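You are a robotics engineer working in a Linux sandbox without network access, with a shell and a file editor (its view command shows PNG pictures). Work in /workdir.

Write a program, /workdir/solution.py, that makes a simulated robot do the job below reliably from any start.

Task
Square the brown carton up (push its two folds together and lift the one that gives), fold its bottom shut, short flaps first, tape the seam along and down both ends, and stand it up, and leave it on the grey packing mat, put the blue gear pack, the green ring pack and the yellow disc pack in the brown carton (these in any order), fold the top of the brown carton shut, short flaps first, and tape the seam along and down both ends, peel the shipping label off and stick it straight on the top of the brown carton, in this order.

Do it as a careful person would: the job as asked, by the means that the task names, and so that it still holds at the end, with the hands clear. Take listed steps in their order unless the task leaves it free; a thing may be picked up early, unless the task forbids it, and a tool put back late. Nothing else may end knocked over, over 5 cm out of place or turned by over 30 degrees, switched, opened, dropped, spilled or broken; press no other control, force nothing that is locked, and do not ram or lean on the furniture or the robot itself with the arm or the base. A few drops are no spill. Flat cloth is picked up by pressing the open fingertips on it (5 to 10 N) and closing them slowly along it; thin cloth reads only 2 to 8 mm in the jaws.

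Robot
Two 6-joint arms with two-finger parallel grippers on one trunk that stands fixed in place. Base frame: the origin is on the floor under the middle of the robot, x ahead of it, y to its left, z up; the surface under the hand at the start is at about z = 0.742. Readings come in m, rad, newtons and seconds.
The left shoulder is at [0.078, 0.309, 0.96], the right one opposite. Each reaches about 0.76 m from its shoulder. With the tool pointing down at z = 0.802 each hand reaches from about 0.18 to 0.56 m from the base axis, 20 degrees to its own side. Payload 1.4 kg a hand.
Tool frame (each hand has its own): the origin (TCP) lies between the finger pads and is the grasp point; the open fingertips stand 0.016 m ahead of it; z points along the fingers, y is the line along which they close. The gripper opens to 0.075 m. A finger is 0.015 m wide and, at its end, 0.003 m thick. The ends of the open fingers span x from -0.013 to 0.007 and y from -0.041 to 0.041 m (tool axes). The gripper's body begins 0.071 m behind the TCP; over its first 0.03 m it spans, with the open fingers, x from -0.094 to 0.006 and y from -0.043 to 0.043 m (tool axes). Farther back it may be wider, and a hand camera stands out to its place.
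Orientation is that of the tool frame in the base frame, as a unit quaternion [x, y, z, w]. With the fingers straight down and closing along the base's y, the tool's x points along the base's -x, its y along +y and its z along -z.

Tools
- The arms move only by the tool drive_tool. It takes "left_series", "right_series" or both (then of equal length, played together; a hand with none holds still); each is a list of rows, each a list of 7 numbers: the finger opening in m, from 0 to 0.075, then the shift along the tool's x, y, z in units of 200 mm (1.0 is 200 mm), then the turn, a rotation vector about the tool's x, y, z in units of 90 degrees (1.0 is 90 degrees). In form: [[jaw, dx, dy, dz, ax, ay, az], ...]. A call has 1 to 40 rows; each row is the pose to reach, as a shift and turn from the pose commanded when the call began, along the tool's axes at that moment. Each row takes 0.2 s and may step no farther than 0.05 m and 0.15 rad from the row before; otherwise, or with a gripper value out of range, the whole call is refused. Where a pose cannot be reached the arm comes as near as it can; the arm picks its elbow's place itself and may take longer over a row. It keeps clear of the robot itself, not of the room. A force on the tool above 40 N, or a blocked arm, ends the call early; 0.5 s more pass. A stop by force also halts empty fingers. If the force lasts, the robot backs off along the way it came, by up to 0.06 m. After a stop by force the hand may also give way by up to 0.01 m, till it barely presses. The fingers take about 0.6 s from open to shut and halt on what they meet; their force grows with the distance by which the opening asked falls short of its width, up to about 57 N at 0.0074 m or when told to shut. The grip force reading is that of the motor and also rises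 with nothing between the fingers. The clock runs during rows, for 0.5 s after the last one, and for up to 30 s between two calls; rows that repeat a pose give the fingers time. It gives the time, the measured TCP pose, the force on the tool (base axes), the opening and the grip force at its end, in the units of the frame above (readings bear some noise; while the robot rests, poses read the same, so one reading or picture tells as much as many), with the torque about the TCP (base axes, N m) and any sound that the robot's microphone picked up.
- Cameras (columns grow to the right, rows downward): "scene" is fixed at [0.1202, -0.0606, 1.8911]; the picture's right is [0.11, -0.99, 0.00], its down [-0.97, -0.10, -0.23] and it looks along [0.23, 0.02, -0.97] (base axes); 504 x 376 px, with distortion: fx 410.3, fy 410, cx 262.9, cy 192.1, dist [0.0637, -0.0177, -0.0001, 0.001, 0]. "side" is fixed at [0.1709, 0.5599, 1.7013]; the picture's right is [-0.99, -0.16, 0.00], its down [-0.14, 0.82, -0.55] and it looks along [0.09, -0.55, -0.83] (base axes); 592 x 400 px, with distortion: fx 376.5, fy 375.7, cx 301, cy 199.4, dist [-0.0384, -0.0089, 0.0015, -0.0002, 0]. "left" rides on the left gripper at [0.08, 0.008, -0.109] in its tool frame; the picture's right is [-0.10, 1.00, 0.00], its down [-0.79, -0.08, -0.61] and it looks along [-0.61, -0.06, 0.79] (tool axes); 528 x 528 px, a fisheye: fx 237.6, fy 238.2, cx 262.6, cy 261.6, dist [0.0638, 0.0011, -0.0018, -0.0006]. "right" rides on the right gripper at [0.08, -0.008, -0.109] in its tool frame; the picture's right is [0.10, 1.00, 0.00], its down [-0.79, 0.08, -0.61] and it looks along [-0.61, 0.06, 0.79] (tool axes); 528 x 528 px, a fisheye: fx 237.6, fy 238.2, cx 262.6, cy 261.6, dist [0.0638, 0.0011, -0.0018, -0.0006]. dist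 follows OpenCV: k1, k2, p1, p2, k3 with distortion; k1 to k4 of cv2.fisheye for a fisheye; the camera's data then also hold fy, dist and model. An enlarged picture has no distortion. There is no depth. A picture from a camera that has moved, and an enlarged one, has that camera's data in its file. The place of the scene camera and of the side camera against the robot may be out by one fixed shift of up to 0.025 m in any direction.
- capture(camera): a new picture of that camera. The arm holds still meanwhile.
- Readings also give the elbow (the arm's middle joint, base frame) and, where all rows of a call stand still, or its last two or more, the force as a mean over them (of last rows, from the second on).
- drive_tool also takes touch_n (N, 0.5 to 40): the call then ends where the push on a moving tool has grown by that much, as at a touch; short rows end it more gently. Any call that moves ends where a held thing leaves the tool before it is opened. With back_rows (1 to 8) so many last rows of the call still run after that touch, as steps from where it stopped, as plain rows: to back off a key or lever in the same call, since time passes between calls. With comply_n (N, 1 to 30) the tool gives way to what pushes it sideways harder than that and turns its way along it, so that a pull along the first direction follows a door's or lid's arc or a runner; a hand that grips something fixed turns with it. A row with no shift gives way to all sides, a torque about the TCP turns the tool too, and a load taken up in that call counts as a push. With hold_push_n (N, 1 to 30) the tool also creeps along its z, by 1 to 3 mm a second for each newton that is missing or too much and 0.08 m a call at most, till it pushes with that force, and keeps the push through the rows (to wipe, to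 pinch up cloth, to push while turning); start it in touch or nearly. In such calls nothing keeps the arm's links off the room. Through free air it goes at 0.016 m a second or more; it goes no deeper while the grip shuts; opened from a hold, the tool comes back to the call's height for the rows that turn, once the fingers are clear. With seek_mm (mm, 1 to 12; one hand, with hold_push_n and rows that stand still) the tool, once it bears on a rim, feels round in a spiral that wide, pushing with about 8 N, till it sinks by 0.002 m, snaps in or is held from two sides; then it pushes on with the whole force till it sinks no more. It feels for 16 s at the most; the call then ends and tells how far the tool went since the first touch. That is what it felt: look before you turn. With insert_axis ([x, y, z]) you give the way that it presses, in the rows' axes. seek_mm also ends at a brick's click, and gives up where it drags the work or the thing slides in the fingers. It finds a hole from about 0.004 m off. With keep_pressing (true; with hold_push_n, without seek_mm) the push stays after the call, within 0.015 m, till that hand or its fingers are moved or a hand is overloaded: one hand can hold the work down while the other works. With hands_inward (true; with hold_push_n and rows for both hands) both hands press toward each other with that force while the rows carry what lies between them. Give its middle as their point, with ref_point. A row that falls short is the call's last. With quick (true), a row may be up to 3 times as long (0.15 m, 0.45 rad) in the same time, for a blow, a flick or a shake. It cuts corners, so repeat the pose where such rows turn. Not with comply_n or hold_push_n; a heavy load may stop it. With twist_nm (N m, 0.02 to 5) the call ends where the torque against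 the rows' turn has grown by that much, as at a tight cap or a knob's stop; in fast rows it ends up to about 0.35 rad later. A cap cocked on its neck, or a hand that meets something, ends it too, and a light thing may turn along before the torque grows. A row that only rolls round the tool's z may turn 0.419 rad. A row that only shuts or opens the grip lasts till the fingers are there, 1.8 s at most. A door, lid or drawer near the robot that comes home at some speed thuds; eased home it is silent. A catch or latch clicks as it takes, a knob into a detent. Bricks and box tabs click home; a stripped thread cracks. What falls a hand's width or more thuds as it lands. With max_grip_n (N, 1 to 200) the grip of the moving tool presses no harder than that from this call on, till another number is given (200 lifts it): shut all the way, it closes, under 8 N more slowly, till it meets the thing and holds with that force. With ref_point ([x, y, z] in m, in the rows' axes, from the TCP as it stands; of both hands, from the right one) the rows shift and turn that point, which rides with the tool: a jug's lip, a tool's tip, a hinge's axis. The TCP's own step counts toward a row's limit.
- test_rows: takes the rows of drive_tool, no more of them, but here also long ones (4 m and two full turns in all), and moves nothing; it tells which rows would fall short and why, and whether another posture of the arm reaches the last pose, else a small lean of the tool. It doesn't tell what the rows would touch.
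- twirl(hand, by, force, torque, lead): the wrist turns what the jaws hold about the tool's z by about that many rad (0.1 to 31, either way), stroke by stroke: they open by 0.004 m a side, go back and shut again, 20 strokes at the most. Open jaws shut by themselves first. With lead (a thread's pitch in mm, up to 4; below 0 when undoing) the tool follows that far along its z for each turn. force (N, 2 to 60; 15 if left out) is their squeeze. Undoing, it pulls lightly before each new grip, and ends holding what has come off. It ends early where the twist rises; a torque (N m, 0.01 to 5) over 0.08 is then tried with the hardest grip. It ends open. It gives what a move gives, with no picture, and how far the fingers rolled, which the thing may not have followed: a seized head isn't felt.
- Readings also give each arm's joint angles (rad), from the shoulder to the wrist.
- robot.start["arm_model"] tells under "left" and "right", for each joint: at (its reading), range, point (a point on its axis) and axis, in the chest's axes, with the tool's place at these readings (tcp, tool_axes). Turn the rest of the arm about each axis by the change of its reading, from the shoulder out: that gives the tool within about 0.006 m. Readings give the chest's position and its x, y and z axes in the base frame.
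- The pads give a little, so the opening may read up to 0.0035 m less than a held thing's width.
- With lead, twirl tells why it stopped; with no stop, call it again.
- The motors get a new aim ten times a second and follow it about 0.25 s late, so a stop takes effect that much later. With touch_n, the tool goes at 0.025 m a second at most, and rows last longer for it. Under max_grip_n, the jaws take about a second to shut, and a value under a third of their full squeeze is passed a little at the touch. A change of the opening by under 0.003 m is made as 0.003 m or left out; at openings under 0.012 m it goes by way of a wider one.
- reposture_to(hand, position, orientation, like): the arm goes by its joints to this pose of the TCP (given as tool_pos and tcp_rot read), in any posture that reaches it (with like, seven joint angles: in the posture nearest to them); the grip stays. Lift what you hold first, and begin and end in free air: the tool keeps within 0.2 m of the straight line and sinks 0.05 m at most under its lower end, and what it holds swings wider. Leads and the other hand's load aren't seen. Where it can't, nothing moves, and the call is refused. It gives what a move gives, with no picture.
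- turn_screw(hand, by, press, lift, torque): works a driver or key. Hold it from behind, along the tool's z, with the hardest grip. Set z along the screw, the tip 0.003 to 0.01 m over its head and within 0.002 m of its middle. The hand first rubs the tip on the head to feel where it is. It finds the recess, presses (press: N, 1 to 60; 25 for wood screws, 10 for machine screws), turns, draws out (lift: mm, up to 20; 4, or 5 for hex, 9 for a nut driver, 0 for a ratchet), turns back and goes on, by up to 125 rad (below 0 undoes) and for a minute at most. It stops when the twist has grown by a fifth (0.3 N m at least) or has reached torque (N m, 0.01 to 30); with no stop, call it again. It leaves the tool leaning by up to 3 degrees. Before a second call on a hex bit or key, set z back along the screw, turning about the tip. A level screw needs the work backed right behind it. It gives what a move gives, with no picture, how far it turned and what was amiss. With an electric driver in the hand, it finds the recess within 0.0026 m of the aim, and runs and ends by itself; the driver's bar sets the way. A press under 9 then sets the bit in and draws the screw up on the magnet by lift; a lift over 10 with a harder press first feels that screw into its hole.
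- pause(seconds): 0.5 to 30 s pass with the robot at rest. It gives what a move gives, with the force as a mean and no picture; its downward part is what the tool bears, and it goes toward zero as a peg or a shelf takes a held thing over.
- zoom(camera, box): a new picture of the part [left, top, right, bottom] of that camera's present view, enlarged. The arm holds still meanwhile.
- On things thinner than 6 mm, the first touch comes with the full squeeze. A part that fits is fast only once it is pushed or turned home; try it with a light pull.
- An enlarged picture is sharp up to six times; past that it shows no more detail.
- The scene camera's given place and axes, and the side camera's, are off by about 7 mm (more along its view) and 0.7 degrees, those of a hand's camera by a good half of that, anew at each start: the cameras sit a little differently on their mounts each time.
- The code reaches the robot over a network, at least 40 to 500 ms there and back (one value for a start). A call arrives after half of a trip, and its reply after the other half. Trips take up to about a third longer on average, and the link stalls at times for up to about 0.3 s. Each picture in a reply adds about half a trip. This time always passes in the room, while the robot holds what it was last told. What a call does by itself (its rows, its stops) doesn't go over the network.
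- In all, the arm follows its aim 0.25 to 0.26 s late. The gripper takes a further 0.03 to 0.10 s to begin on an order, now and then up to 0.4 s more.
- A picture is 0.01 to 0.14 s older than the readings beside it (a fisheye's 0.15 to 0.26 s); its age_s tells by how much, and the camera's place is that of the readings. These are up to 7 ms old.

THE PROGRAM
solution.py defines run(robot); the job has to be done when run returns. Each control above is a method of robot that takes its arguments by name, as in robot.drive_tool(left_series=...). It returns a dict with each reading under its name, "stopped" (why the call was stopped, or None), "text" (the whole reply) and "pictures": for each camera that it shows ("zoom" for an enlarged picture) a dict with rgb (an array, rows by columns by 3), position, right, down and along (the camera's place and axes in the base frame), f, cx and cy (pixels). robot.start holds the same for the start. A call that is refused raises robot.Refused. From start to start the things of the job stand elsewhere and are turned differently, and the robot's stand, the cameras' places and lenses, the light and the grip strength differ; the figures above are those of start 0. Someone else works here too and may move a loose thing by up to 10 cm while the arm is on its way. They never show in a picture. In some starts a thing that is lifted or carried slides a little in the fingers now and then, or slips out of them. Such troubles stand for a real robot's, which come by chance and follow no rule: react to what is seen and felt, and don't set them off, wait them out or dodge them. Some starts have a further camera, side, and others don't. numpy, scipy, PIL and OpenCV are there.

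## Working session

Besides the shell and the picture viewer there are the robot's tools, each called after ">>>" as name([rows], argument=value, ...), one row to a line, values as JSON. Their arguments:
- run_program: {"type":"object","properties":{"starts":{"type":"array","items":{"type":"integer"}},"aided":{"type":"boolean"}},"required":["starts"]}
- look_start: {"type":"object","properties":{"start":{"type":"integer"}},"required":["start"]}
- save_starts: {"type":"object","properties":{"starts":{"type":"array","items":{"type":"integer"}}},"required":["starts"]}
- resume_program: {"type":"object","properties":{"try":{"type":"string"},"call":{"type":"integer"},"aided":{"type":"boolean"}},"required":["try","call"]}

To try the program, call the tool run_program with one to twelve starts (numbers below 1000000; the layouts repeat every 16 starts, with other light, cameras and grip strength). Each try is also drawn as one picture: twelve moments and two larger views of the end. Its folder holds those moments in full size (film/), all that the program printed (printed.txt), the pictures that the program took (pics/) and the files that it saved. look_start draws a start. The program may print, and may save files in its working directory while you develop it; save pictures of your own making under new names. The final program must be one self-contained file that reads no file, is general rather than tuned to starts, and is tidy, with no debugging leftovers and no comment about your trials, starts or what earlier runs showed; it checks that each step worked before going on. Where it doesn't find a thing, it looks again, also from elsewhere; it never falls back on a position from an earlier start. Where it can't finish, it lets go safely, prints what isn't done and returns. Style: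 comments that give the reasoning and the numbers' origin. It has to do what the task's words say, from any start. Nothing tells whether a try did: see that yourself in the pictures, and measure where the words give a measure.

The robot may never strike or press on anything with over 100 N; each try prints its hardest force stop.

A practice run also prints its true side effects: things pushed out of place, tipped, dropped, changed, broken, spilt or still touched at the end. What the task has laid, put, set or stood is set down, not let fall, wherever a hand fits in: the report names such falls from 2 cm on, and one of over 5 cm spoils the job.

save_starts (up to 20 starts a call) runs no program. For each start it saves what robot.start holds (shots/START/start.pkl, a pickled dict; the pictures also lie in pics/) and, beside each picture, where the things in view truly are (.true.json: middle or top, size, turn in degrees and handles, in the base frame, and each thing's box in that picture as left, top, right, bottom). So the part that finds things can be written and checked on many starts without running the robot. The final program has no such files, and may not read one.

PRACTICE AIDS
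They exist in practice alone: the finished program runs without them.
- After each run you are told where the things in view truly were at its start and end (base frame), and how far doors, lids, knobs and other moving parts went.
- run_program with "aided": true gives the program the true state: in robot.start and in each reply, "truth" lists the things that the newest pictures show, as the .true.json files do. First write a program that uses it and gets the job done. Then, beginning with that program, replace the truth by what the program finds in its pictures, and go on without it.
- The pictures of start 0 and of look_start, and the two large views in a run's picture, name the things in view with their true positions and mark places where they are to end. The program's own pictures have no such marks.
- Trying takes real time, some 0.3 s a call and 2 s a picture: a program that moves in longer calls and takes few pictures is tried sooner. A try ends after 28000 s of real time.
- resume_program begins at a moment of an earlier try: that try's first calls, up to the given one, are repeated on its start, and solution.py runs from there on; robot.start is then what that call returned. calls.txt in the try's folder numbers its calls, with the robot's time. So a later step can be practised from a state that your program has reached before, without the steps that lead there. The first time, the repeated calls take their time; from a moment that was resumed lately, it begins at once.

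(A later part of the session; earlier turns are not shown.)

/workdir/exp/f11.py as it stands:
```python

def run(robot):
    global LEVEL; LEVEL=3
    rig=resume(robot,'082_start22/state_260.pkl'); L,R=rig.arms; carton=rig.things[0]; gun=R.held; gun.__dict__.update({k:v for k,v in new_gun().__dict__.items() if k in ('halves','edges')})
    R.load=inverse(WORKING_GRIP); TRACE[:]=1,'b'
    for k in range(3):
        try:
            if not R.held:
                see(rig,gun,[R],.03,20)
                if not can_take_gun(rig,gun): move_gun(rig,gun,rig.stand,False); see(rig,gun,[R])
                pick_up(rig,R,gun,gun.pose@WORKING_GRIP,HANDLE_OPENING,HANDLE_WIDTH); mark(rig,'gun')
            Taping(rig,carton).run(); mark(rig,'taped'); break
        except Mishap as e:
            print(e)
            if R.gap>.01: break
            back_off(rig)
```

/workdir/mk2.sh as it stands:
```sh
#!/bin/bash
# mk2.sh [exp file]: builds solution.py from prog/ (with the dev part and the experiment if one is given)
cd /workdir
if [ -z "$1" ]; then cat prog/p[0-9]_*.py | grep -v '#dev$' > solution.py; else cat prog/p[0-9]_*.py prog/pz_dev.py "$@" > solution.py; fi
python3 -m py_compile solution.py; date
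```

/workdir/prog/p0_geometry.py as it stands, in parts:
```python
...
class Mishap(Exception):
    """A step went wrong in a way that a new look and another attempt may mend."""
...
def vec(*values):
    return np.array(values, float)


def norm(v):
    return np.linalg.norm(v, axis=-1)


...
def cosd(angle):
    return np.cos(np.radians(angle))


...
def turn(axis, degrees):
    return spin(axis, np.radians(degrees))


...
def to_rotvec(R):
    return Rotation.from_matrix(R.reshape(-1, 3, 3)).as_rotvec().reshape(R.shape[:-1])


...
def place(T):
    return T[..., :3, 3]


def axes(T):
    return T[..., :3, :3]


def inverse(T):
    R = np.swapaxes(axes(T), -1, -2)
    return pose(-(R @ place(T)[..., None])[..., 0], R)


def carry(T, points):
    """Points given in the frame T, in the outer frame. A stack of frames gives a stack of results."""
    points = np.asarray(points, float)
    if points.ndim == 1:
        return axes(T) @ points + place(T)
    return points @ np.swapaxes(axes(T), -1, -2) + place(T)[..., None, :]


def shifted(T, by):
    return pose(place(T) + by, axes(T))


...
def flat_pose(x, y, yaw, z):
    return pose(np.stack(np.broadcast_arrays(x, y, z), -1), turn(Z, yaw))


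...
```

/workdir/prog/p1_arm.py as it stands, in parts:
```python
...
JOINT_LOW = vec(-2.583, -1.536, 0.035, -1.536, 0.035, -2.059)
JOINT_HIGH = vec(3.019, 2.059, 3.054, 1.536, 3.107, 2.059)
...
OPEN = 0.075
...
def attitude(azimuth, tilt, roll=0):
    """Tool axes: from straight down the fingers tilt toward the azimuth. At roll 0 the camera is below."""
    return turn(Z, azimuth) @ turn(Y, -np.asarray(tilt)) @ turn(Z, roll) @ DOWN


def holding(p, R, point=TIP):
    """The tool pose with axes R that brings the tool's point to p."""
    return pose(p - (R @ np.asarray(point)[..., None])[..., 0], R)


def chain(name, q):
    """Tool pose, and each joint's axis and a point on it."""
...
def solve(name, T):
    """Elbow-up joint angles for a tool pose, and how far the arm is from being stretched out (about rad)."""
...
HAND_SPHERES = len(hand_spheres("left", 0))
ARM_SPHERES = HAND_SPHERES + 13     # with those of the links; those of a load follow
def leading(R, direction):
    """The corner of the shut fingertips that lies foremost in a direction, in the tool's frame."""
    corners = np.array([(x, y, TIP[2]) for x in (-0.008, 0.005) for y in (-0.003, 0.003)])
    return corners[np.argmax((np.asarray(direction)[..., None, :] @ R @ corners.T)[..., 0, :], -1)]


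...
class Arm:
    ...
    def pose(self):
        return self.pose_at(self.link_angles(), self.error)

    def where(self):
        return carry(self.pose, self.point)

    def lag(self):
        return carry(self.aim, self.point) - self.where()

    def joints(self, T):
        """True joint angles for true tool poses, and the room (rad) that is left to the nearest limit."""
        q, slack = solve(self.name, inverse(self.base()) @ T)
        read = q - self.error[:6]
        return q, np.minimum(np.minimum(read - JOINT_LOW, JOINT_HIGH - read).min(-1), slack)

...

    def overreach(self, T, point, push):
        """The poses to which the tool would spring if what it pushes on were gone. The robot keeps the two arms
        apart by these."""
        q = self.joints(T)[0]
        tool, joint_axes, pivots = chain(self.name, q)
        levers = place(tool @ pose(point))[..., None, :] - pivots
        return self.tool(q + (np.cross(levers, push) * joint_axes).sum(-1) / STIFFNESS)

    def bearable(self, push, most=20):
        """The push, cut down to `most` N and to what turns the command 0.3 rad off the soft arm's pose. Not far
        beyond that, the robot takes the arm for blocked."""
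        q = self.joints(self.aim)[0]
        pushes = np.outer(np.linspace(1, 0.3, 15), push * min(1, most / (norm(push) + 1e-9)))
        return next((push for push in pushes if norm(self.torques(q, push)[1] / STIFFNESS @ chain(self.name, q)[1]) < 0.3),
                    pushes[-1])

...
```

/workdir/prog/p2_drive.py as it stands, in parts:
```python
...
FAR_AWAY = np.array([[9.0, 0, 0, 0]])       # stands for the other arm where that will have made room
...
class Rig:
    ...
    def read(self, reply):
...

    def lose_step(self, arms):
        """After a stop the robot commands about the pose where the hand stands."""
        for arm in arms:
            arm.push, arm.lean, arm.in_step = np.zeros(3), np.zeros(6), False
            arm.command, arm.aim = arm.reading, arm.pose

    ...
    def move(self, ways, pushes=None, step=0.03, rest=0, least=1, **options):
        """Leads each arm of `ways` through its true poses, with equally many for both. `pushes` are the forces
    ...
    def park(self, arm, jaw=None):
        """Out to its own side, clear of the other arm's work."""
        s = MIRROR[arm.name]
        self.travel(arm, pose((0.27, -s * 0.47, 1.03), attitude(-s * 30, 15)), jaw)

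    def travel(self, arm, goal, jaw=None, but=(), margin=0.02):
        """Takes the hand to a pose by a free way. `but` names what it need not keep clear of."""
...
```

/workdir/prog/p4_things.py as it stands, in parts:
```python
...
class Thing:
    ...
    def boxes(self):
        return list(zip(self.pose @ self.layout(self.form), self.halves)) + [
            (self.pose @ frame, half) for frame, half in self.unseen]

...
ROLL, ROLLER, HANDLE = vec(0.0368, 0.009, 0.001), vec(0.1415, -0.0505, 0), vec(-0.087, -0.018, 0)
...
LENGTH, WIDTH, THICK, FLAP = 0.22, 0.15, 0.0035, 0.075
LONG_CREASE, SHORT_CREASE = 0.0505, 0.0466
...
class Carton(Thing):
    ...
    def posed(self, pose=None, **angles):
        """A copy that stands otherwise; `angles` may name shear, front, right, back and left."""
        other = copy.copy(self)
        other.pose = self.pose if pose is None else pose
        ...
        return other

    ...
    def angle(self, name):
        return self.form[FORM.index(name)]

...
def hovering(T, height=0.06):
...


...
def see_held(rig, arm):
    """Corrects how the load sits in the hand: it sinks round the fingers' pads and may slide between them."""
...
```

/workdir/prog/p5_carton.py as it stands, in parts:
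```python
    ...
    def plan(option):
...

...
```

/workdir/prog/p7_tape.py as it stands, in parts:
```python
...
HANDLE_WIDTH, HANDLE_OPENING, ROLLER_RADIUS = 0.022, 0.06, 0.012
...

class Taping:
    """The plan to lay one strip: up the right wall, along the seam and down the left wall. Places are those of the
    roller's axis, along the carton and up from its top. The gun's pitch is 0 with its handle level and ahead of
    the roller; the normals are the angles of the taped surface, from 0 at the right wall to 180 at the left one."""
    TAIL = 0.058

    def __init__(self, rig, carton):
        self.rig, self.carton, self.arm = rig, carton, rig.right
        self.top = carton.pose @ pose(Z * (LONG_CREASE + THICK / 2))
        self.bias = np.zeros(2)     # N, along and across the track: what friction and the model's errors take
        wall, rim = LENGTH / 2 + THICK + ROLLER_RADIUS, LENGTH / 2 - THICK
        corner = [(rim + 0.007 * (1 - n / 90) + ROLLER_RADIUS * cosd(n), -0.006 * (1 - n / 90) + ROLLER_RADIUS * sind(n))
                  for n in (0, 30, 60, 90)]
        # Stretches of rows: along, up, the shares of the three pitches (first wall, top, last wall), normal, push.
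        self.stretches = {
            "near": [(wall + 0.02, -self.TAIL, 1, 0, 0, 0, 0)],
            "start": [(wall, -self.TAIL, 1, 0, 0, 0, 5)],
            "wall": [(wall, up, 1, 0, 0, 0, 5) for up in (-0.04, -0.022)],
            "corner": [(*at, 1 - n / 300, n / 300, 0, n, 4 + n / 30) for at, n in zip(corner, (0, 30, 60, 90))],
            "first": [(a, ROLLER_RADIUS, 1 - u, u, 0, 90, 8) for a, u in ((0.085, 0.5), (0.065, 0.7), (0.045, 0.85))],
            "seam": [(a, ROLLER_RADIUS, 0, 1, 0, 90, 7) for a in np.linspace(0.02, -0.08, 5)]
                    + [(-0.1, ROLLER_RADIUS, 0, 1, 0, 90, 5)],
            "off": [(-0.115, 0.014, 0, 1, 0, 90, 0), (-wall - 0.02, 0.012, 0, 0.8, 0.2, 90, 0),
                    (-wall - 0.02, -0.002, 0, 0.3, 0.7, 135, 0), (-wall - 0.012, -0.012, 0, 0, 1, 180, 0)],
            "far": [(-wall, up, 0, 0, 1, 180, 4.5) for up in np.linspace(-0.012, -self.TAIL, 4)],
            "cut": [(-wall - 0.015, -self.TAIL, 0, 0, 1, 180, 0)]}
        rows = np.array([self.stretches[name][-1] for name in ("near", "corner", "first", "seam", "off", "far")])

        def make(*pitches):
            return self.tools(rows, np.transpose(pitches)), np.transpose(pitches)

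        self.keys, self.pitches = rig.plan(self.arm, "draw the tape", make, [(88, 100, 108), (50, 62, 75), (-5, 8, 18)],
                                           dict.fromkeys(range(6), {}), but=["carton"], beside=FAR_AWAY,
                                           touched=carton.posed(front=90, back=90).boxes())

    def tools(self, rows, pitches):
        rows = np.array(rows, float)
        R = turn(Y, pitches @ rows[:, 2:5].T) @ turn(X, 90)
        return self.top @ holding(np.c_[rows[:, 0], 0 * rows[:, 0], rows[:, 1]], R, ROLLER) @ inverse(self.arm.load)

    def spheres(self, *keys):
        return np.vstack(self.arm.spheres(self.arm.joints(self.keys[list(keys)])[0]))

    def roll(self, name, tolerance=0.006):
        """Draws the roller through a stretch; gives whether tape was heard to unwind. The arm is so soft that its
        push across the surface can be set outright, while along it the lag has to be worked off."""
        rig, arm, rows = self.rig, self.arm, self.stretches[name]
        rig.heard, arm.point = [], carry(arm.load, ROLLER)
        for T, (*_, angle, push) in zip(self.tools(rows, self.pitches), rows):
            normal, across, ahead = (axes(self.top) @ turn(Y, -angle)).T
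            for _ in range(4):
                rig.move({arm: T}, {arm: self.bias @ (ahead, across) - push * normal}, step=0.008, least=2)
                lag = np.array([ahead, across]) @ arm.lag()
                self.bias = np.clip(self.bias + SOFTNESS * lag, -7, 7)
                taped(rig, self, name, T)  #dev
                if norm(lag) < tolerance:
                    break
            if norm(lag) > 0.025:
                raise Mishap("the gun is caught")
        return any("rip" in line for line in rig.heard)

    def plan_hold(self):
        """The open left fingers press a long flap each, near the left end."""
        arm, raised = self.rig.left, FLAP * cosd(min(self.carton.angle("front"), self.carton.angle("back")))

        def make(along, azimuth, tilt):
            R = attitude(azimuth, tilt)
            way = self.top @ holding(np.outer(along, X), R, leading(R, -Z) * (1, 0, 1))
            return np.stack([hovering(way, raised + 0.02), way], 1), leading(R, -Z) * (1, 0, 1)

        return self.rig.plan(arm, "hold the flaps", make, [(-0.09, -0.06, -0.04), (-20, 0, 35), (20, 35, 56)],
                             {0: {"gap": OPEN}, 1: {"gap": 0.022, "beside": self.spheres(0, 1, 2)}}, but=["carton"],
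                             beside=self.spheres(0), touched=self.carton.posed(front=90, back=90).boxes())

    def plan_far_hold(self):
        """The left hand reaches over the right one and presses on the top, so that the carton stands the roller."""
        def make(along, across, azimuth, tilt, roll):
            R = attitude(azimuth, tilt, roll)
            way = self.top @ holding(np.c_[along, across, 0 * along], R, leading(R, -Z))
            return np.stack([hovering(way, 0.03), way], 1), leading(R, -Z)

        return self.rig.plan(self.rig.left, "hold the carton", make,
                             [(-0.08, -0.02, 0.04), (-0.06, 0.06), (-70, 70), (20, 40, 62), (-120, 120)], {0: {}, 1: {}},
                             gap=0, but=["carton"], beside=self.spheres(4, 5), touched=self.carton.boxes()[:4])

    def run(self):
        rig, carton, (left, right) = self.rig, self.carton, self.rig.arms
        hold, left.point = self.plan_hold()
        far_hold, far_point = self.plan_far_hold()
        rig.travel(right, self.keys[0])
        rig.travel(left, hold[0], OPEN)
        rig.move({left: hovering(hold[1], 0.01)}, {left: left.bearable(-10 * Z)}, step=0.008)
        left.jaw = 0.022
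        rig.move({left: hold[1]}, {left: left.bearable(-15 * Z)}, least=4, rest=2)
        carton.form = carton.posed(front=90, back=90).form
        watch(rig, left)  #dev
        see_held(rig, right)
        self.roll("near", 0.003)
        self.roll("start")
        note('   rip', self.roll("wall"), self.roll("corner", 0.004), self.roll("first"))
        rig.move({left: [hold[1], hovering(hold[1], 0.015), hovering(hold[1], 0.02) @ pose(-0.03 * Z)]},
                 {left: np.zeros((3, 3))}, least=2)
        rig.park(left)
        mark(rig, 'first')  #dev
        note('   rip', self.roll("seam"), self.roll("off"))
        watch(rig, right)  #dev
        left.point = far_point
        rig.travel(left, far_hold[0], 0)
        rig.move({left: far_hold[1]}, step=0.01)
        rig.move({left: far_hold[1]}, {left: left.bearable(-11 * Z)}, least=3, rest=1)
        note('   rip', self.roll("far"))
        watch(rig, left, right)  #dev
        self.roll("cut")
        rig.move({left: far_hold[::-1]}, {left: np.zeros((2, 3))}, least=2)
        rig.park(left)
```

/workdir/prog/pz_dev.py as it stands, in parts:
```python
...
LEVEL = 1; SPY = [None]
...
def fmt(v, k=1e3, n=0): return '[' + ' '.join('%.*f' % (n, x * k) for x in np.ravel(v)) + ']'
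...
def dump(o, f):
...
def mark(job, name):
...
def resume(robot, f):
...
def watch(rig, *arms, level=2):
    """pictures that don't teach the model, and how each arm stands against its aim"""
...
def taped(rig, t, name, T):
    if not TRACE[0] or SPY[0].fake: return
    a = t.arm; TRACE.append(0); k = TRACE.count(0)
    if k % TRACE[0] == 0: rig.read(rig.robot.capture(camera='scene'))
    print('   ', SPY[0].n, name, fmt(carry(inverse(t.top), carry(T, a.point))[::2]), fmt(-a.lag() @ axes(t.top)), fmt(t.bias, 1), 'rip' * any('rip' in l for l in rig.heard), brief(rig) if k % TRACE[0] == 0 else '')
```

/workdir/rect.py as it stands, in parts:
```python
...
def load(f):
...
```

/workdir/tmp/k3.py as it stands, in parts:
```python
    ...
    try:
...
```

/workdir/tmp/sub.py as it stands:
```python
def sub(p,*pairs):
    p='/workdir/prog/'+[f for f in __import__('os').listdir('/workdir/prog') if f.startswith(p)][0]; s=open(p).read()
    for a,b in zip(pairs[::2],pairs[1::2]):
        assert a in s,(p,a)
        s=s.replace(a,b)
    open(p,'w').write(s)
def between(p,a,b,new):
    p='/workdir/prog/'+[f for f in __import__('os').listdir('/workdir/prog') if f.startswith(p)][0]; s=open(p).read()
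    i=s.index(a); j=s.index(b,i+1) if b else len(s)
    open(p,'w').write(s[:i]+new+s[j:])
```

```bash
cd /workdir; cat > tmp/e.py <<'EOF'
exec(open('/workdir/tmp/sub.py').read())
between('p7','class Taping:',None,'''class Taping:
    """The plan to lay one strip: up the right wall, along the seam and down the left wall. Places are those of the
    roller's axis, along the carton and up from its top. The gun's pitch is 0 with its handle level and ahead of
    the roller; the normals are the angles of the taped surface, from 0 at the right wall to 180 at the left one."""
    TAIL = 0.058

    def __init__(self, rig, carton):
        self.rig, self.carton, self.arm = rig, carton, rig.right
        self.top = carton.pose @ pose(Z * (LONG_CREASE + THICK / 2))
        self.lead = np.zeros(3)     # by how much the aim leads the roller
        wall, on = LENGTH / 2 + THICK + ROLLER_RADIUS, ROLLER_RADIUS
        # Stretches of rows: along, up, the shares of the three pitches (first wall, top, last wall), normal, push.
        # The tape takes from 4 N on. The soft arm would shoot off a corner with that, so these are passed lightly.
        self.stretches = {
            "near": [(wall + 0.02, -self.TAIL, 1, 0, 0, 0, 0)],
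            "wall": [(wall, up, 1, 0, 0, 0, 5.5) for up in (-self.TAIL, -0.04, -0.022, -0.009)],
            "corner": [(wall, -0.007, 1, 0, 0, 0, 0.5), (wall - 0.003, on, 0.9, 0.1, 0, 45, 0),
                       (0.102, on + 0.002, 0.8, 0.2, 0, 90, 0)],
            "first": [(a, on, 1 - u, u, 0, 90, 7.5) for a, u in ((0.1, 0.2), (0.085, 0.4), (0.065, 0.65), (0.045, 0.85))],
            "seam": [(a, on, 0, 1, 0, 90, 7) for a in np.linspace(0.02, -0.08, 5)] + [(-0.1, on, 0, 1, 0, 90, 5.5)],
            "off": [(-0.106, on, 0, 1, 0, 90, 0.5), (-wall - 0.016, on, 0, 0.8, 0.2, 90, 0),
                    (-wall - 0.016, 0, 0, 0.3, 0.7, 135, 0), (-wall - 0.012, -0.011, 0, 0, 1, 180, 0)],
            "far": [(-wall, up, 0, 0, 1, 180, 5) for up in np.linspace(-0.011, -self.TAIL, 4)],
            "cut": [(-wall - out, -self.TAIL - down, 0, 0, 1, 180, 0) for out, down in ((0, 0), (0.01, 0.012), (0.015, 0.025),
                    (0.03, 0.025), (0.05, 0.01), (0.07, -0.02), (0.08, -0.05), (0.09, -0.08))]}
        rows = np.array([self.stretches[name][-1] for name in ("near", "corner", "first", "seam", "off", "far")])

        def make(*pitches):
            return self.tools(rows, np.transpose(pitches)), np.transpose(pitches)

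        self.keys, self.pitches = rig.plan(self.arm, "draw the tape", make, [(88, 100, 108), (50, 62, 75), (-5, 5, 18)],
                                           dict.fromkeys(range(6), {}), but=["carton"], beside=FAR_AWAY,
                                           touched=carton.posed(front=90, back=90).boxes())

    def tools(self, rows, pitches):
        rows = np.array(rows, float)
        R = turn(Y, pitches @ rows[:, 2:5].T) @ turn(X, 90)
        return self.top @ holding(np.c_[rows[:, 0], 0 * rows[:, 0], rows[:, 1]], R, ROLLER) @ inverse(self.arm.load)

    def spheres(self, *keys):
        return self.arm.spheres(self.arm.joints(self.keys[list(keys)])[0])

    def roll(self, name, tolerance=0.012, until=None):
        """Draws the roller through a stretch, and to within the tolerance of its end. The arm is so soft that its
        push on the surface can be set outright, while along that the lag has to be worked off."""
        rig, arm, rows = self.rig, self.arm, self.stretches[name]
        rig.heard, arm.point = [], carry(arm.load, ROLLER)
        for T, row in zip(self.tools(rows, self.pitches), rows):
            normal = axes(self.top) @ turn(Y, -row[5]) @ X
            along = np.eye(3) - np.outer(normal, normal) * (row[6] > 0)
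            for _ in range(4 if row is rows[-1] else 1):
                rig.move({arm: shifted(T, along @ self.lead)}, {arm: -row[6] * normal}, step=0.008, least=2, rest=1)
                miss = along @ (carry(T, arm.point) - arm.where())
                self.lead = np.clip(along @ self.lead + 0.6 * miss, -0.03, 0.03)
                taped(rig, self, name, T)  #dev
                if norm(miss) < tolerance:
                    break
            if until and rig.hears(until):
                return
            if norm(miss) > 0.045:
                raise Mishap("the gun is caught")

    def plan_hold(self):
        """The open left fingers press a long flap each, near the left end."""
        arm, raised = self.rig.left, FLAP * cosd(min(self.carton.angle("front"), self.carton.angle("back")))

        def make(along, azimuth, tilt):
            R = attitude(azimuth, tilt)
            way = self.top @ holding(np.outer(along, X), R, leading(R, -Z) * (1, 0, 1))
            return np.stack([hovering(way, raised + 0.02), way], 1), leading(R, -Z) * (1, 0, 1)

        return self.rig.plan(arm, "hold the flaps", make, [(-0.09, -0.06, -0.04), (-20, 0, 35), (20, 35, 56)],
                             {0: {"gap": OPEN}, 1: {"gap": 0.022, "beside": np.vstack(self.spheres(0, 1, 2))}},
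                             but=["carton"], beside=self.spheres(0)[0], touched=self.carton.posed(front=90, back=90).boxes())

    def plan_far_hold(self):
        """The left hand reaches over the right one and presses on the top, so that the carton stands the roller."""
        def make(along, across, azimuth, tilt, roll):
            R = attitude(azimuth, tilt, roll)
            way = self.top @ holding(np.c_[along, across, 0 * along], R, leading(R, -Z))
            return np.stack([hovering(way, 0.03), way], 1), leading(R, -Z)

        # The robot keeps the links apart by their commands, and that of the pressing left arm lies 0.02 m lower.
        beside = self.spheres(4, 5)
        beside[:, HAND_SPHERES:ARM_SPHERES] += (0, 0, 0.012, 0.015)
        return self.rig.plan(self.rig.left, "hold the carton", make,
                             [(-0.08, 0, 0.05), (-0.06, 0.06), (-70, 70), (20, 45, 62), (-120, 120)], {0: {}, 1: {}},
                             gap=0, but=["carton"], beside=np.vstack(beside), touched=self.carton.boxes()[:4])

    def run(self):
        rig, carton, (left, right) = self.rig, self.carton, self.rig.arms
        hold, left.point = self.plan_hold()
        far_hold, far_point = self.plan_far_hold()
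        rig.travel(right, self.keys[0])
        rig.travel(left, hold[0], OPEN)
        rig.move({left: hovering(hold[1], 0.01)}, {left: left.bearable(-10 * Z)}, step=0.008)
        left.jaw = 0.022
        rig.move({left: hold[1]}, {left: left.bearable(-15 * Z)}, least=4, rest=2)
        carton.form = carton.posed(front=90, back=90).form
        watch(rig, left)  #dev
        see_held(rig, right)
        self.roll("near", 0.004)
        self.roll("wall")
        self.roll("corner", 0.004)
        self.roll("first")
        rig.move({left: [hold[1], hovering(hold[1], 0.015), hovering(hold[1], 0.02) @ pose(-0.03 * Z)]},
                 {left: np.zeros((3, 3))}, least=2)
        rig.park(left)
        mark(rig, 'first')  #dev
        self.roll("seam", 0.006)
        self.roll("off", 0.005)
        watch(rig, right)  #dev
        left.point = far_point
        rig.travel(left, far_hold[0], 0)
        rig.move({left: far_hold[1]}, step=0.01)
        rig.move({left: far_hold[1]}, {left: left.bearable(-11 * Z)}, least=3, rest=1)
        self.roll("far", 0.008)
        watch(rig, left, right)  #dev
        self.roll("cut", until="snap")
        rig.move({left: far_hold[::-1]}, {left: np.zeros((2, 3))}, least=2)
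        rig.park(left)
''')
sub('p2','''    def lose_step(self, arms):''','''    def hears(self, sound):
        return any(sound in line for line in self.heard)

    def lose_step(self, arms):''')
between('p1','    def overreach(','    def bearable(','')
sub('pz',"fmt(-a.lag() @ axes(t.top)), fmt(t.bias, 1)","fmt((a.where() - carry(T, a.point)) @ axes(t.top)), fmt(t.lead @ axes(t.top))")
EOF
python3 tmp/e.py; ./mk2.sh exp/f11.py; python3 tmp/k3.py 3 0 3 4 5 10 | grep -v 'move the gun'
```

```text
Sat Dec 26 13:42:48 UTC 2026
True    plan r draw the tape 1.00 [99 63 6]
   plan l hold the flaps 1.00 [-66 -3 40]
   plan l hold the carton 0.70 [-15 -60 27 45 68] 1:arm31#83
== first at call 26, t 0, real 1
0 b [420 -160 867] [1.00 1.00 0.70 1.00] 3s
True    plan r draw the tape 1.00 [100 61 14]
   plan l hold the flaps 1.00 [-65 -2 40]
   plan l hold the carton 0.68 [-33 -37 30 40 62] 1:arm30#83
== first at call 26, t 0, real 1
0 t [420 -160 794] [1.00 1.00 0.68 1.00] 3s
True    plan r draw the tape 0.91 [100 62 8]
   plan l hold the flaps 1.00 [-67 -0 38]
   plan l hold the carton 0.96 [-47 -60 17 50 19]
== first at call 36, t 0, real 1
the gun is caught
3 b [420 -120 867] [1.00 0.91 1.00 0.96] 1s
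True    plan r draw the tape 0.96 [100 61 14]
   plan l hold the flaps 1.00 [-62 -1 43]
   plan l hold the carton 0.64 [-34 -26 33 47 55] 1:arm29#86
== first at call 37, t 0, real 1
3 t [420 -120 794] [1.00 0.96 1.00 0.64 1.00] 3s
True    plan r draw the tape 1.00 [100 62 5]
   plan l hold the flaps 1.00 [-62 -1 43]
   plan l hold the carton 0.98 [-38 -45 36 42 31]
== first at call 36, t 0, real 1
4 b [445 -160 867] [1.00 1.00 1.00 0.98 1.00] 3s
True    plan r draw the tape 1.00 [100 62 5]
   plan l hold the flaps 1.00 [-72 5 46]
   plan l hold the carton 1.00 [-0 4 32 47 80]
== first at call 36, t 0, real 1
4 t [510 -160 794] [1.00 1.00 1.00 1.00 1.00] 2s
True    plan r draw the tape 1.00 [100 62 5]
   plan l hold the flaps 1.00 [-74 14 47]
   plan l hold the carton 0.54 [-57 -40 11 51 21] 1:arm26#83
== first at call 36, t 0, real 1
5 b [420 -260 867] [0.98 1.00 1.00 0.54 1.00] 3s
True    plan r draw the tape 1.00 [100 62 5]
   plan l hold the flaps 0.99 [-65 17 46]
   plan l hold the carton 0.51 [-54 -34 5 46 40] 0:arm28#82 1:arm25#82
== first at call 37, t 0, real 1
5 t [460 -260 794] [0.98 1.00 0.99 0.51 1.00] 3s
True    plan r draw the tape 0.24 [100 62 18] 4:reach
   plan l hold the flaps 1.00 [-61 1 42]
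   plan l hold the carton 0.60 [-39 -60 23 45 8] 1:arm28#87
== first at call 36, t 0, real 1
the gun is caught
10 b [420 -90 867] [1.00 0.24 1.00 0.60] 2s
True    plan r draw the tape 0.54 [100 62 18] 4:reach
   plan l hold the flaps 1.00 [-67 -1 38]
   plan l hold the carton 0.56 [-46 -49 47 37 46] 1:arm27#86
== first at call 36, t 0, real 1
the gun is caught
10 t [420 -90 794] [1.00 0.54 1.00 0.56] 1s
```

>>> resume_program(try="082_start22", call=260, aided=true)

```text
start 22: the program ran to its end; ended at 509 s after 69 calls; force stops 0; side effects: pk carton front bottom is still touched; pk gun is still touched; picture: runs/087_start22/film.png
truly, at the start (base frame, m): grey packing mat top [0.385, -0.25, 0.742], turned -90.0 degrees; blue gear pack middle [0.365, 0.194, 0.754], turned -23.0 degrees; brown carton inside top [0.38, -0.178, 0.82], turned -172.0 degrees; green ring pack middle [0.233, 0.035, 0.755], turned -68.0 degrees; yellow disc pack middle [0.452, 0.069, 0.754], turned 3.0 degrees; shipping label middle [0.55, 0.064, 0.815], turned -101.0 degrees; brown carton left wall middle [0.42, -0.217, 0.75], turned to 2.0 degrees (shut 90.0, open 0.0); brown carton left bottom flap middle [0.409, -0.133, 0.75], turned to 0.0 degrees (shut 90.0, open 0.0); brown carton left top flap middle [0.432, -0.302, 0.75], turned to 0.0 degrees (shut 90.0, open 0.0); brown carton front bottom flap middle [0.374, -0.134, 0.744], turned to 0.0 degrees (shut 90.0, open 0.0); brown carton front top flap middle [0.397, -0.31, 0.744], turned to 0.0 degrees (shut 90.0, open 0.0); brown carton back wall middle [0.237, -0.242, 0.753], turned to 178.0 degrees (shut 90.0, open 0.0); brown carton back bottom flap middle [0.225, -0.154, 0.753], turned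 to 0.0 degrees (shut 90.0, open 0.0); brown carton back top flap middle [0.249, -0.33, 0.753], turned to 0.0 degrees (shut 90.0, open 0.0); brown carton right bottom flap middle [0.191, -0.163, 0.746], turned to -0.0 degrees (shut 90.0, open 0.0); leaflet middle [0.707, -0.406, 0.873], turned -94.0 degrees
truly, at the end (base frame, m): brown carton middle [0.342, -0.176, 0.868], turned -83.0 degrees; blue gear pack middle [0.365, 0.194, 0.754], turned -23.0 degrees; brown carton inside top [0.419, -0.167, 0.913], turned -83.0 degrees; green ring pack middle [0.233, 0.035, 0.755], turned -68.0 degrees; yellow disc pack middle [0.452, 0.069, 0.754], turned 3.0 degrees; shipping label middle [0.55, 0.064, 0.815], turned -101.0 degrees; brown carton front bottom flap middle [0.38, -0.172, 0.919], turned to 90.6 degrees (shut 90.0, open 0.0); brown carton left bottom flap middle [0.408, -0.097, 0.907], turned to 102.3 degrees (shut 90.0, open 0.0); red tape gun middle [0.378, 0.09, 0.946], turned -83.0 degrees; brown carton left wall middle [0.406, -0.059, 0.868], turned to 87.4 degrees (shut 90.0, open 0.0); brown carton back bottom flap middle [0.458, -0.169, 0.919], turned to 90.6 degrees (shut 90.0, open 0.0); brown carton right bottom flap middle [0.429, -0.244, 0.907], turned to 102.5 degrees (shut 90.0, open 0.0); brown carton back wall middle [0.496, -0.165, 0.868], turned to 92.6 degrees (shut 90.0, open 0.0); brown carton front top flap middle [0.343, -0.176, 0.78], turned to 1.0 degrees (shut 90.0, open 0.0); brown carton left top flap middle [0.406, -0.06, 0.784], turned to 1.0 degrees (shut 90.0, open 0.0); brown carton right wall middle [0.432, -0.282, 0.868], turned to 87.4 degrees (shut 90.0, open 0.0)
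truly, parts that move: brown carton left wall turns from 90 (shut) to 0 (open) degrees: 2 at the start, 2 to 87.4 on the way, 87.4 at the end; brown carton left bottom flap turns from 90 (shut) to 0 (open) degrees: 0 at the start, 0 to 102.4 on the way, 102.3 at the end; brown carton left top flap turns from 90 (shut) to 0 (open) degrees: 0 at the start, 0 to 1.1 on the way, 1 at the end; brown carton front bottom flap turns from 90 (shut) to 0 (open) degrees: 0 at the start, 0 to 90.6 on the way, 90.6 at the end; brown carton front top flap turns from 90 (shut) to 0 (open) degrees: 0 at the start, 0 to 2.4 on the way, 1 at the end; brown carton back wall turns from 90 (shut) to 0 (open) degrees: 178 at the start, 92.6 to 178 on the way, 92.6 at the end; brown carton back bottom flap turns from 90 (shut) to 0 (open) degrees: 0 at the start, 0 to 90.7 on the way, 90.6 at the end; brown carton back top flap turns from 90 (shut) to 0 (open) degrees: 0 at the start, 0 to 3.4 on the way, 2.4 at the end
w=87
    281 corner [125 -7] [-1 1 4] [0 1 2]  [342 -174 868] -83 t90 bbf=91 fbf=91 lbf=102 rbf=102 rw=87
    283 corner [122 12] [-1 -1 2] [1 2 1]  [342 -174 868] -83 t90 bbf=91 fbf=91 lbf=102 rbf=102 rw=87
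    285 corner [102 14] [-2 -2 -4] [2 3 3]  [342 -174 868] -83 t90 bbf=91 fbf=91 lbf=102 rbf=102 rw=87
    287 corner [102 14] [1 -0 0] [1 3 3]  [342 -174 868] -83 t90 bbf=91 fbf=91 lbf=102 rbf=102 rw=87
    289 first [100 12] [4 2 0] [-1 1 0] rip [342 -174 868] -83 t90 bbf=91 fbf=91 lbf=102 rbf=102 rw=87
    291 first [85 12] [5 3 -0] [-4 -0 0] rip [342 -174 868] -83 t90 bbf=91 fbf=91 lbf=102 rbf=102 rw=87
    293 first [65 12] [1 -0 0] [-4 -0 0] rip [342 -174 868] -83 t90 bbf=91 fbf=91 lbf=102 rbf=102 rw=87
    295 first [45 12] [2 -1 -1] [-5 1 0] rip [342 -174 868] -83 t90 bbf=91 fbf=91 lbf=102 rbf=102 rw=87
== first at call 297, t 470, real 130
    299 seam [20 12] [-1 -1 -0] [-5 1 0] rip [343 -174 868] -83 t90 bbf=91 fbf=91 lbf=102 rbf=102 rw=87
    301 seam [-5 12] [3 -0 -0] [-7 2 0] rip [343 -174 868] -83 t90 bbf=91 fbf=91 lbf=102 rbf=102 rw=87
    303 seam [-30 12] [-2 -0 -1] [-6 2 0] rip [342 -174 868] -83 t90 bbf=91 fbf=91 lbf=102 rbf=102 rw=87
    305 seam [-55 12] [1 -1 -1] [-6 3 0] rip [342 -174 868] -83 t90 bbf=91 fbf=91 lbf=102 rbf=102 rw=87
    307 seam [-80 12] [1 -0 -1] [-7 3 0] rip [342 -174 868] -83 t90 bbf=91 fbf=91 lbf=102 rbf=102 rw=87
    309 seam [-100 12] [-5 1 -2] [-4 2 0] rip [342 -174 868] -83 t90 bbf=91 fbf=91 lbf=102 rbf=102 rw=87
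    311 off [-106 12] [-4 -1 -3] [-2 3 0]  [342 -174 868] -83 t90 bbf=91 fbf=91 lbf=102 rbf=102 rw=87
    313 off [-141 12] [-1 2 -2] [-1 1 1]  [342 -174 868] -83 t90 bbf=91 fbf=91 lbf=102 rbf=102 rw=87
    315 off [-142 -0] [-6 3 -3] [2 -0 3]  [342 -174 868] -83 t90 bbf=91 fbf=91 lbf=102 rbf=102 rw=87
    317 off [-137 -11] [2 1 -3] [1 -1 4]  [342 -174 868] -83 t90 bbf=91 fbf=91 lbf=102 rbf=102 rw=87
   watch 318 r[1 1 -6][-1 -4 -3] bbf=91 fbf=91 lbf=102 rbf=102 btf=2 ftf=1 ltf=1 rtf=0 bw=93 lw=87 rw=87
    324 far [-125 -11] [1 0 0] [0 -1 4] rip [342 -176 868] -83 t90 bbf=91 fbf=91 lbf=102 rbf=102 rw=87
    326 far [-126 -27] [1 2 3] [0 -2 3] rip [342 -176 868] -83 t90 bbf=91 fbf=91 lbf=102 rbf=102 rw=87
    328 far [-126 -42] [2 -2 -0] [0 -1 3] rip [342 -176 868] -83 t90 bbf=91 fbf=91 lbf=102 rbf=102 rw=87
   >> 329 ['right hand out of reach, approached as far as the arm can: row 1 (row 1: the arm would meet the other arm; short by 0.006 m and 0.017 rad)']
a move was cut short (out of reach)
```

```bash
cd /workdir; head -12 runs/087_start22/printed.txt | cut -c1-150; ls runs/087_start22/film runs/087_start22/pics | tail -60 | tr '\n' ' '; python3 - <<'EOF'
import pickle
s=pickle.load(open('/workdir/shots/0/start.pkl','rb'))
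print(s.keys()); print(s['arm_model'])
EOF
```

```text
   plan r draw the tape 1.00 [100 62 5]
   plan l hold the flaps 1.00 [-69 1 39]
   plan l hold the carton 0.51 [-50 -45 -3 41 -72] 0:arm28#86 1:arm25#86
   watch 266 l[-4 7 1][-2 1 16] bbf=91 fbf=91 lbf=102 rbf=102 btf=1 ftf=2 ltf=1 rtf=0 bw=93 lw=87 rw=87
  saw 267 gun 0.52 [46 -18 5] yaw -0.0 [] moved [-2 0 -1] [-0.0 0.9 -0.0]
    269 near [146 -58] [-4 -4 -4] [2 3 2]  [342 -174 868] -83 t90 bbf=91 fbf=91 lbf=102 rbf=102 rw=87
    271 near [146 -58] [0 1 0] [2 2 2]  [342 -174 868] -83 t90 bbf=91 fbf=91 lbf=102 rbf=102 rw=87
    273 wall [125 -58] [2 -2 -2] [0 3 3]  [342 -174 868] -83 t90 bbf=91 fbf=91 lbf=102 rbf=102 rw=87
    275 wall [125 -40] [2 1 -1] [-0 2 4] rip [342 -174 868] -83 t90 bbf=91 fbf=91 lbf=102 rbf=102 rw=87
    277 wall [126 -22] [2 1 -0] [-0 2 4] rip [342 -174 868] -83 t90 bbf=91 fbf=91 lbf=102 rbf=102 rw=87
    279 wall [126 -9] [2 0 -2] [-0 2 5] rip [342 -174 868] -83 t90 bbf=91 fbf=91 lbf=102 rbf=102 rw=87
    281 corner [125 -7] [-1 1 4] [0 1 2]  [342 -174 868] -83 t90 bbf=91 fbf=91 lbf=102 rbf=102 rw=87
313_left.json 313_left.png 314_right.json 314_right.png 317_scene.json 317_scene.png 319_scene.json 319_scene.png 321_scene.json 321_scene.png 323_scene.json 323_scene.png 325_scene.json 325_scene.png 327_scene.json 327_scene.png 329_scene.json 329_scene.png 331_scene.json 331_scene.png 333_scene.json 333_scene.png 335_scene.json 335_scene.png 337_scene.json 337_scene.png 339_scene.json 339_scene.png 341_scene.json 341_scene.png 343_scene.json 343_scene.png 347_scene.json 347_scene.png 349_scene.json 349_scene.png 351_scene.json 351_scene.png 353_scene.json 353_scene.png 355_scene.json 355_scene.png 357_scene.json 357_scene.png 359_scene.json 359_scene.png 361_scene.json 361_scene.png 363_scene.json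 363_scene.png 365_scene.json 365_scene.png 366_right.json 366_right.png 372_scene.json 372_scene.png 374_scene.json 374_scene.png 376_scene.json 376_scene.png dict_keys(['stopped', 'text', 'time', 'left_tool_pos', 'left_tcp_rot', 'left_ft_force', 'left_ft_torque', 'left_finger_gap', 'left_gripper_force', 'left_joint angles', 'left_elbow', 'right_tool_pos', 'right_tcp_rot', 'right_ft_force', 'right_ft_torque', 'right_finger_gap', 'right_gripper_force', 'right_joint angles', 'right_elbow', 'chest position', 'chest axes', 'pictures', 'arm_model'])
{'left': {'at': [-0.49096, 0.12566, 0.0, 1.81602, 1.23168, 1.57708, -0.47647], 'range': [[-2.58309, 3.01942], [-1.53589, 2.05949], [0.0, 0.0], [0.03491, 3.05433], [-1.53589, 1.53589], [0.03491, 3.10669], [-2.05949, 2.05949]], 'point': [[0.06, 0.3, -0.0409], [0.0776, 0.3094, 0.0], [0.0776, 0.3094, 0.0], [0.1068, 0.325, 0.2619], [0.3274, 0.4429, 0.229], [0.3601, 0.4604, 0.1538], [0.3242, 0.4415, 0.1198]], 'axis': [[0.0, 0.0, -1.0], [-0.4714, 0.8819, 0.0], [0.0, 0.0, 0.0], [-0.4714, 0.8819, 0.0], [-0.4714, 0.8819, 0.0], [0.8815, 0.4712, -0.0318], [0.031, 0.0094, 0.9995]], 'slides': [False, False, False, False, False, False, False], 'tcp': [0.2762, 0.4396, -0.0098], 'tool_axes': [[-0.9994, -0.0142, 0.0311], [-0.0145, 0.9999, -0.009], [-0.031, -0.0094, -0.9995]]}, 'right': {'at': [0.23457, 0.16965, 0.0, 1.74568, 1.21894, 1.55474, 0.2255], 'range': [[-2.58309, 3.01942], [-1.53589, 2.05949], [0.0, 0.0], [0.03491, 3.05433], [-1.53589, 1.53589], [0.03491, 3.10669], [-2.05949, 2.05949]], 'point': [[0.06, -0.3, -0.0409], [0.0794, -0.2953, 0.0], [0.0794, -0.2953, 0.0], [0.1228, -0.285, 0.2602], [0.3668, -0.2267, 0.2339], [0.4057, -0.2174, 0.1602], [0.3674, -0.226, 0.1246]], 'axis': [[0.0, 0.0, 1.0], [-0.2324, 0.9726, 0.0], [0.0, 0.0, 0.0], [-0.2324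, 0.9726, 0.0], [-0.2324, 0.9726, 0.0], [-0.9726, -0.2324, -0.0072], [0.0033, 0.0172, -0.9998]], 'slides': [False, False, False, False, False, False, False], 'tcp': [0.3239, -0.2241, -0.0065], 'tool_axes': [[-1.0, -0.0091, -0.0034], [-0.0092, 0.9998, 0.0172], [0.0033, 0.0172, -0.9998]]}}
```

View /workdir/runs/087_start22/film.png

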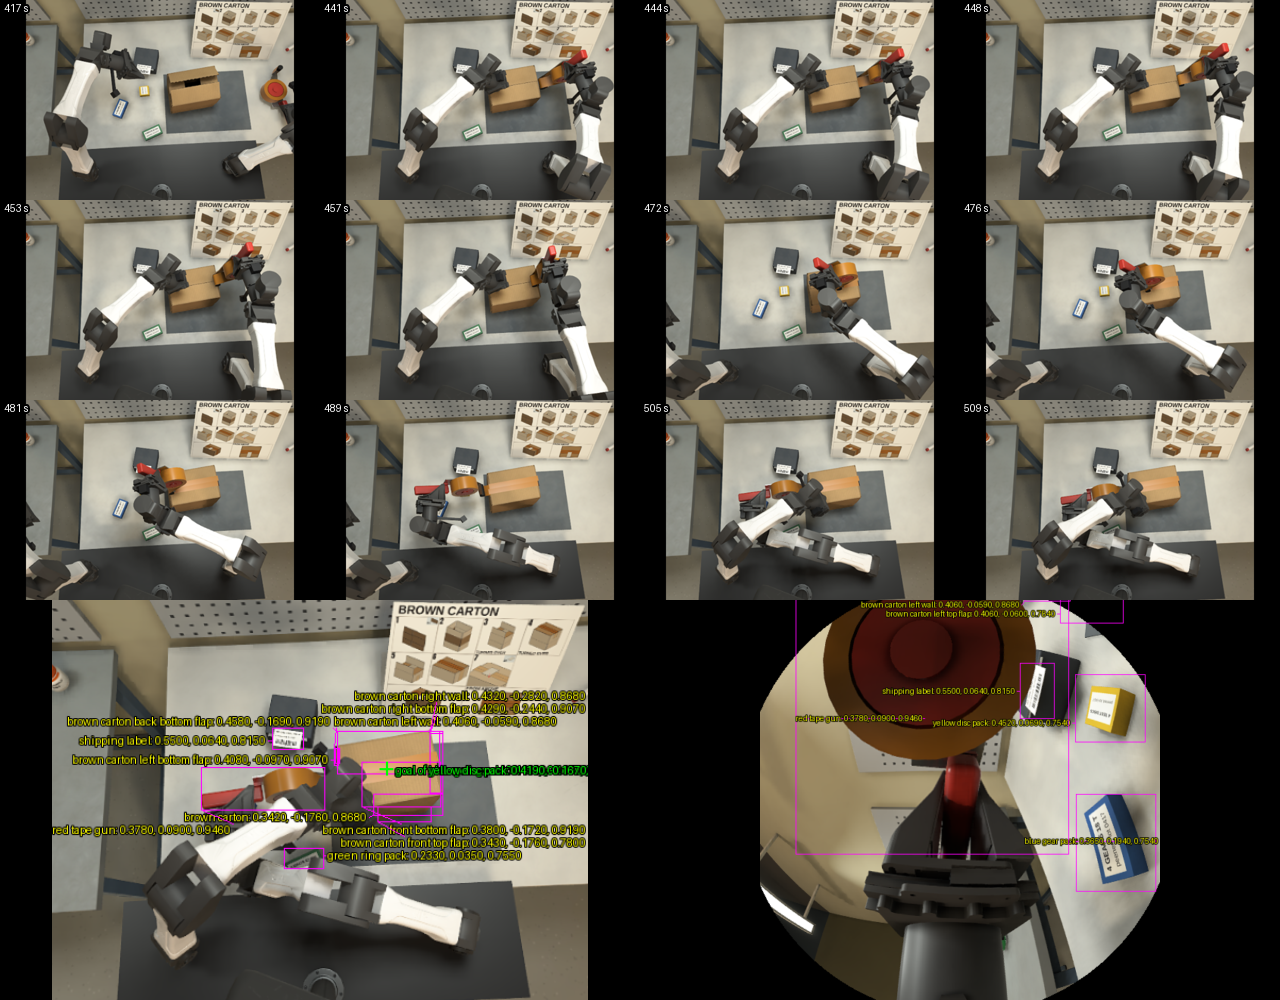

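```bash
cd /workdir; cat > exp/f12.py <<'EOF'

def run(robot):
    global LEVEL; LEVEL=0
    rig=resume(robot,'087_start22/state_297.pkl'); L,R=rig.arms; carton=rig.things[0]; rng=np.random.default_rng(1)
    def rows(arm,qs):
        st=inverse(arm.command)@chain(arm.name,np.array(qs))[0]
        return np.c_[np.full(len(st),arm.jaw),place(st)/.2,to_rotvec(axes(st))/(math.pi/2)].tolist()
    t=Taping(rig,carton); out=[]; top0=t.top; L.jaw=0
    qL0=solve('left',L.command)[0]; qR0=solve('right',R.command)[0]
    for k in range(160):
        t.top=flat_pose(rng.uniform(.4,.5),rng.uniform(-.22,-.1),rng.uniform(-95,-70),rng.choice([.92,.846]))
        qR,sl=solve('right',t.tools([t.stretches['far'][-1]],vec(100,62,rng.uniform(-5,30)))[0])
        Rr=attitude(rng.uniform(-70,30),rng.uniform(25,60),rng.uniform(-100,100))
        qL,s2=solve('left',t.top@holding(vec(rng.uniform(-.07,.05),rng.uniform(-.06,.06),-.03),Rr))
        ok=lambda q,s: s>.05 and (q>JOINT_LOW+.05).all() and (q<JOINT_HIGH-.05).all()
        if not(ok(qR,sl) and ok(qL,s2)): continue
        up=qL-vec(0,.75,0,0,0,0); down=qL+vec(0,.35,0,0,0,0)
        ls=[qL0]*4+list(np.linspace(qL0,up,4)[1:])+list(np.linspace(up,down,23)[1:]); rs=list(np.linspace(qR0,qR,5)[1:])+[qR]*25
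        r=robot.test_rows(left_series=rows(L,ls),right_series=rows(R,rs))
        out.append((np.array(ls),qR,r['text']))
        if len(out)<6: print(r['text'][:700])
    pickle.dump(out,open('probe.pkl','wb')); print(len(out))
EOF
./mk2.sh exp/f12.py
```

```text
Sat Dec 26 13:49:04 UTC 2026
```

>>> resume_program(try="087_start22", call=297, aided=true)

```text
start 22: the program ran to its end; ended at 475 s after 46 calls; force stops 0; side effects: pk gun is still touched; picture: runs/088_start22/film.png
truly, at the start (base frame, m): grey packing mat top [0.385, -0.25, 0.742], turned -90.0 degrees; blue gear pack middle [0.365, 0.194, 0.754], turned -23.0 degrees; brown carton inside top [0.38, -0.178, 0.82], turned -172.0 degrees; green ring pack middle [0.233, 0.035, 0.755], turned -68.0 degrees; yellow disc pack middle [0.452, 0.069, 0.754], turned 3.0 degrees; shipping label middle [0.55, 0.064, 0.815], turned -101.0 degrees; brown carton left wall middle [0.42, -0.217, 0.75], turned to 2.0 degrees (shut 90.0, open 0.0); brown carton left bottom flap middle [0.409, -0.133, 0.75], turned to 0.0 degrees (shut 90.0, open 0.0); brown carton left top flap middle [0.432, -0.302, 0.75], turned to 0.0 degrees (shut 90.0, open 0.0); brown carton front bottom flap middle [0.374, -0.134, 0.744], turned to 0.0 degrees (shut 90.0, open 0.0); brown carton front top flap middle [0.397, -0.31, 0.744], turned to 0.0 degrees (shut 90.0, open 0.0); brown carton back wall middle [0.237, -0.242, 0.753], turned to 178.0 degrees (shut 90.0, open 0.0); brown carton back bottom flap middle [0.225, -0.154, 0.753], turned to 0.0 degrees (shut 90.0, open 0.0); brown carton back top flap middle [0.249, -0.33, 0.753], turned to 0.0 degrees (shut 90.0, open 0.0); brown carton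 right bottom flap middle [0.191, -0.163, 0.746], turned to -0.0 degrees (shut 90.0, open 0.0); leaflet middle [0.707, -0.406, 0.873], turned -94.0 degrees
truly, at the end (base frame, m): brown carton middle [0.343, -0.174, 0.868], turned -83.0 degrees; blue gear pack middle [0.365, 0.194, 0.754], turned -23.0 degrees; brown carton inside top [0.419, -0.164, 0.913], turned -83.0 degrees; green ring pack middle [0.233, 0.035, 0.755], turned -68.0 degrees; yellow disc pack middle [0.452, 0.069, 0.754], turned 3.0 degrees; shipping label middle [0.55, 0.064, 0.815], turned -101.0 degrees; red tape gun middle [0.422, -0.205, 1.082], turned -85.0 degrees; brown carton back bottom flap middle [0.458, -0.166, 0.919], turned to 90.6 degrees (shut 90.0, open 0.0); brown carton front bottom flap middle [0.38, -0.169, 0.919], turned to 90.6 degrees (shut 90.0, open 0.0); brown carton right bottom flap middle [0.43, -0.242, 0.907], turned to 102.5 degrees (shut 90.0, open 0.0); brown carton left bottom flap middle [0.408, -0.094, 0.907], turned to 102.4 degrees (shut 90.0, open 0.0); brown carton back wall middle [0.496, -0.161, 0.868], turned to 92.6 degrees (shut 90.0, open 0.0); brown carton right wall middle [0.433, -0.279, 0.868], turned to 87.4 degrees (shut 90.0, open 0.0); brown carton left wall middle [0.405, -0.057, 0.868], turned to 87.4 degrees (shut 90.0, open 0.0); brown carton back top flap middle [0.493, -0.162, 0.78], turned to 3.4 degrees (shut 90.0, open 0.0); brown carton front top flap middle [0.343, -0.174, 0.78], turned to 1.0 degrees (shut 90.0, open 0.0)
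truly, parts that move: brown carton left wall turns from 90 (shut) to 0 (open) degrees: 2 at the start, 2 to 87.4 on the way, 87.4 at the end; brown carton left bottom flap turns from 90 (shut) to 0 (open) degrees: 0 at the start, 0 to 102.4 on the way, 102.4 at the end; brown carton left top flap turns from 90 (shut) to 0 (open) degrees: 0 at the start, 0 to 1.1 on the way, 1.1 at the end; brown carton front bottom flap turns from 90 (shut) to 0 (open) degrees: 0 at the start, 0 to 90.6 on the way, 90.6 at the end; brown carton front top flap turns from 90 (shut) to 0 (open) degrees: 0 at the start, 0 to 2.4 on the way, 1 at the end; brown carton back wall turns from 90 (shut) to 0 (open) degrees: 178 at the start, 92.6 to 178 on the way, 92.6 at the end; brown carton back bottom flap turns from 90 (shut) to 0 (open) degrees: 0 at the start, 0 to 90.7 on the way, 90.6 at the end; brown carton back top flap turns from 90 (shut) to 0 (open) degrees: 0 at the start, 0 to 3.4 on the way, 3.4 at the end
left hand would fall short: row 6, 7, 8, 9, 10, 11, 12, 13, 14, 15, 16, 17, 18, 19, 20, 21, 22, 23, 24, 25, 26, 27, 28, 29 (row 6: the arm would meet the other arm; short by 0.037 m and 0.122 rad; another posture of the arm reaches the last pose)
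left hand would fall short: row 23, 24, 25, 26, 27, 28, 29 (row 23: the arm would meet the other arm; short by 0.021 m and 0.035 rad; another posture of the arm reaches the last pose)
right hand would fall short: row 4, 5, 6, 7, 8, 9, 10, 11, 12, 13, 14, 15, 16, 17, 18, 19, 20, 21, 22, 23, 24, 25, 26, 27, 28, 29 (row 4: the arm would meet the robot's body; short by 0.008 m and 0.017 rad; no clear posture reaches the last pose from here; it does with the tool turned by [-0.035, 0.192, -0.192] rad about the base axes)
left hand would fall short: row 24, 25, 26, 27, 28, 29 (row 24: the arm would meet the other arm; short by 0.008 m and 0.017 rad; another posture of the arm reaches the last pose)
left hand would fall short: row 7, 25, 26, 27, 28, 29 (row 7: joint 4 at its end (1 is at the shoulder); short by 0.225 m and 4.224 rad; another posture of the arm reaches the last pose)
46
```

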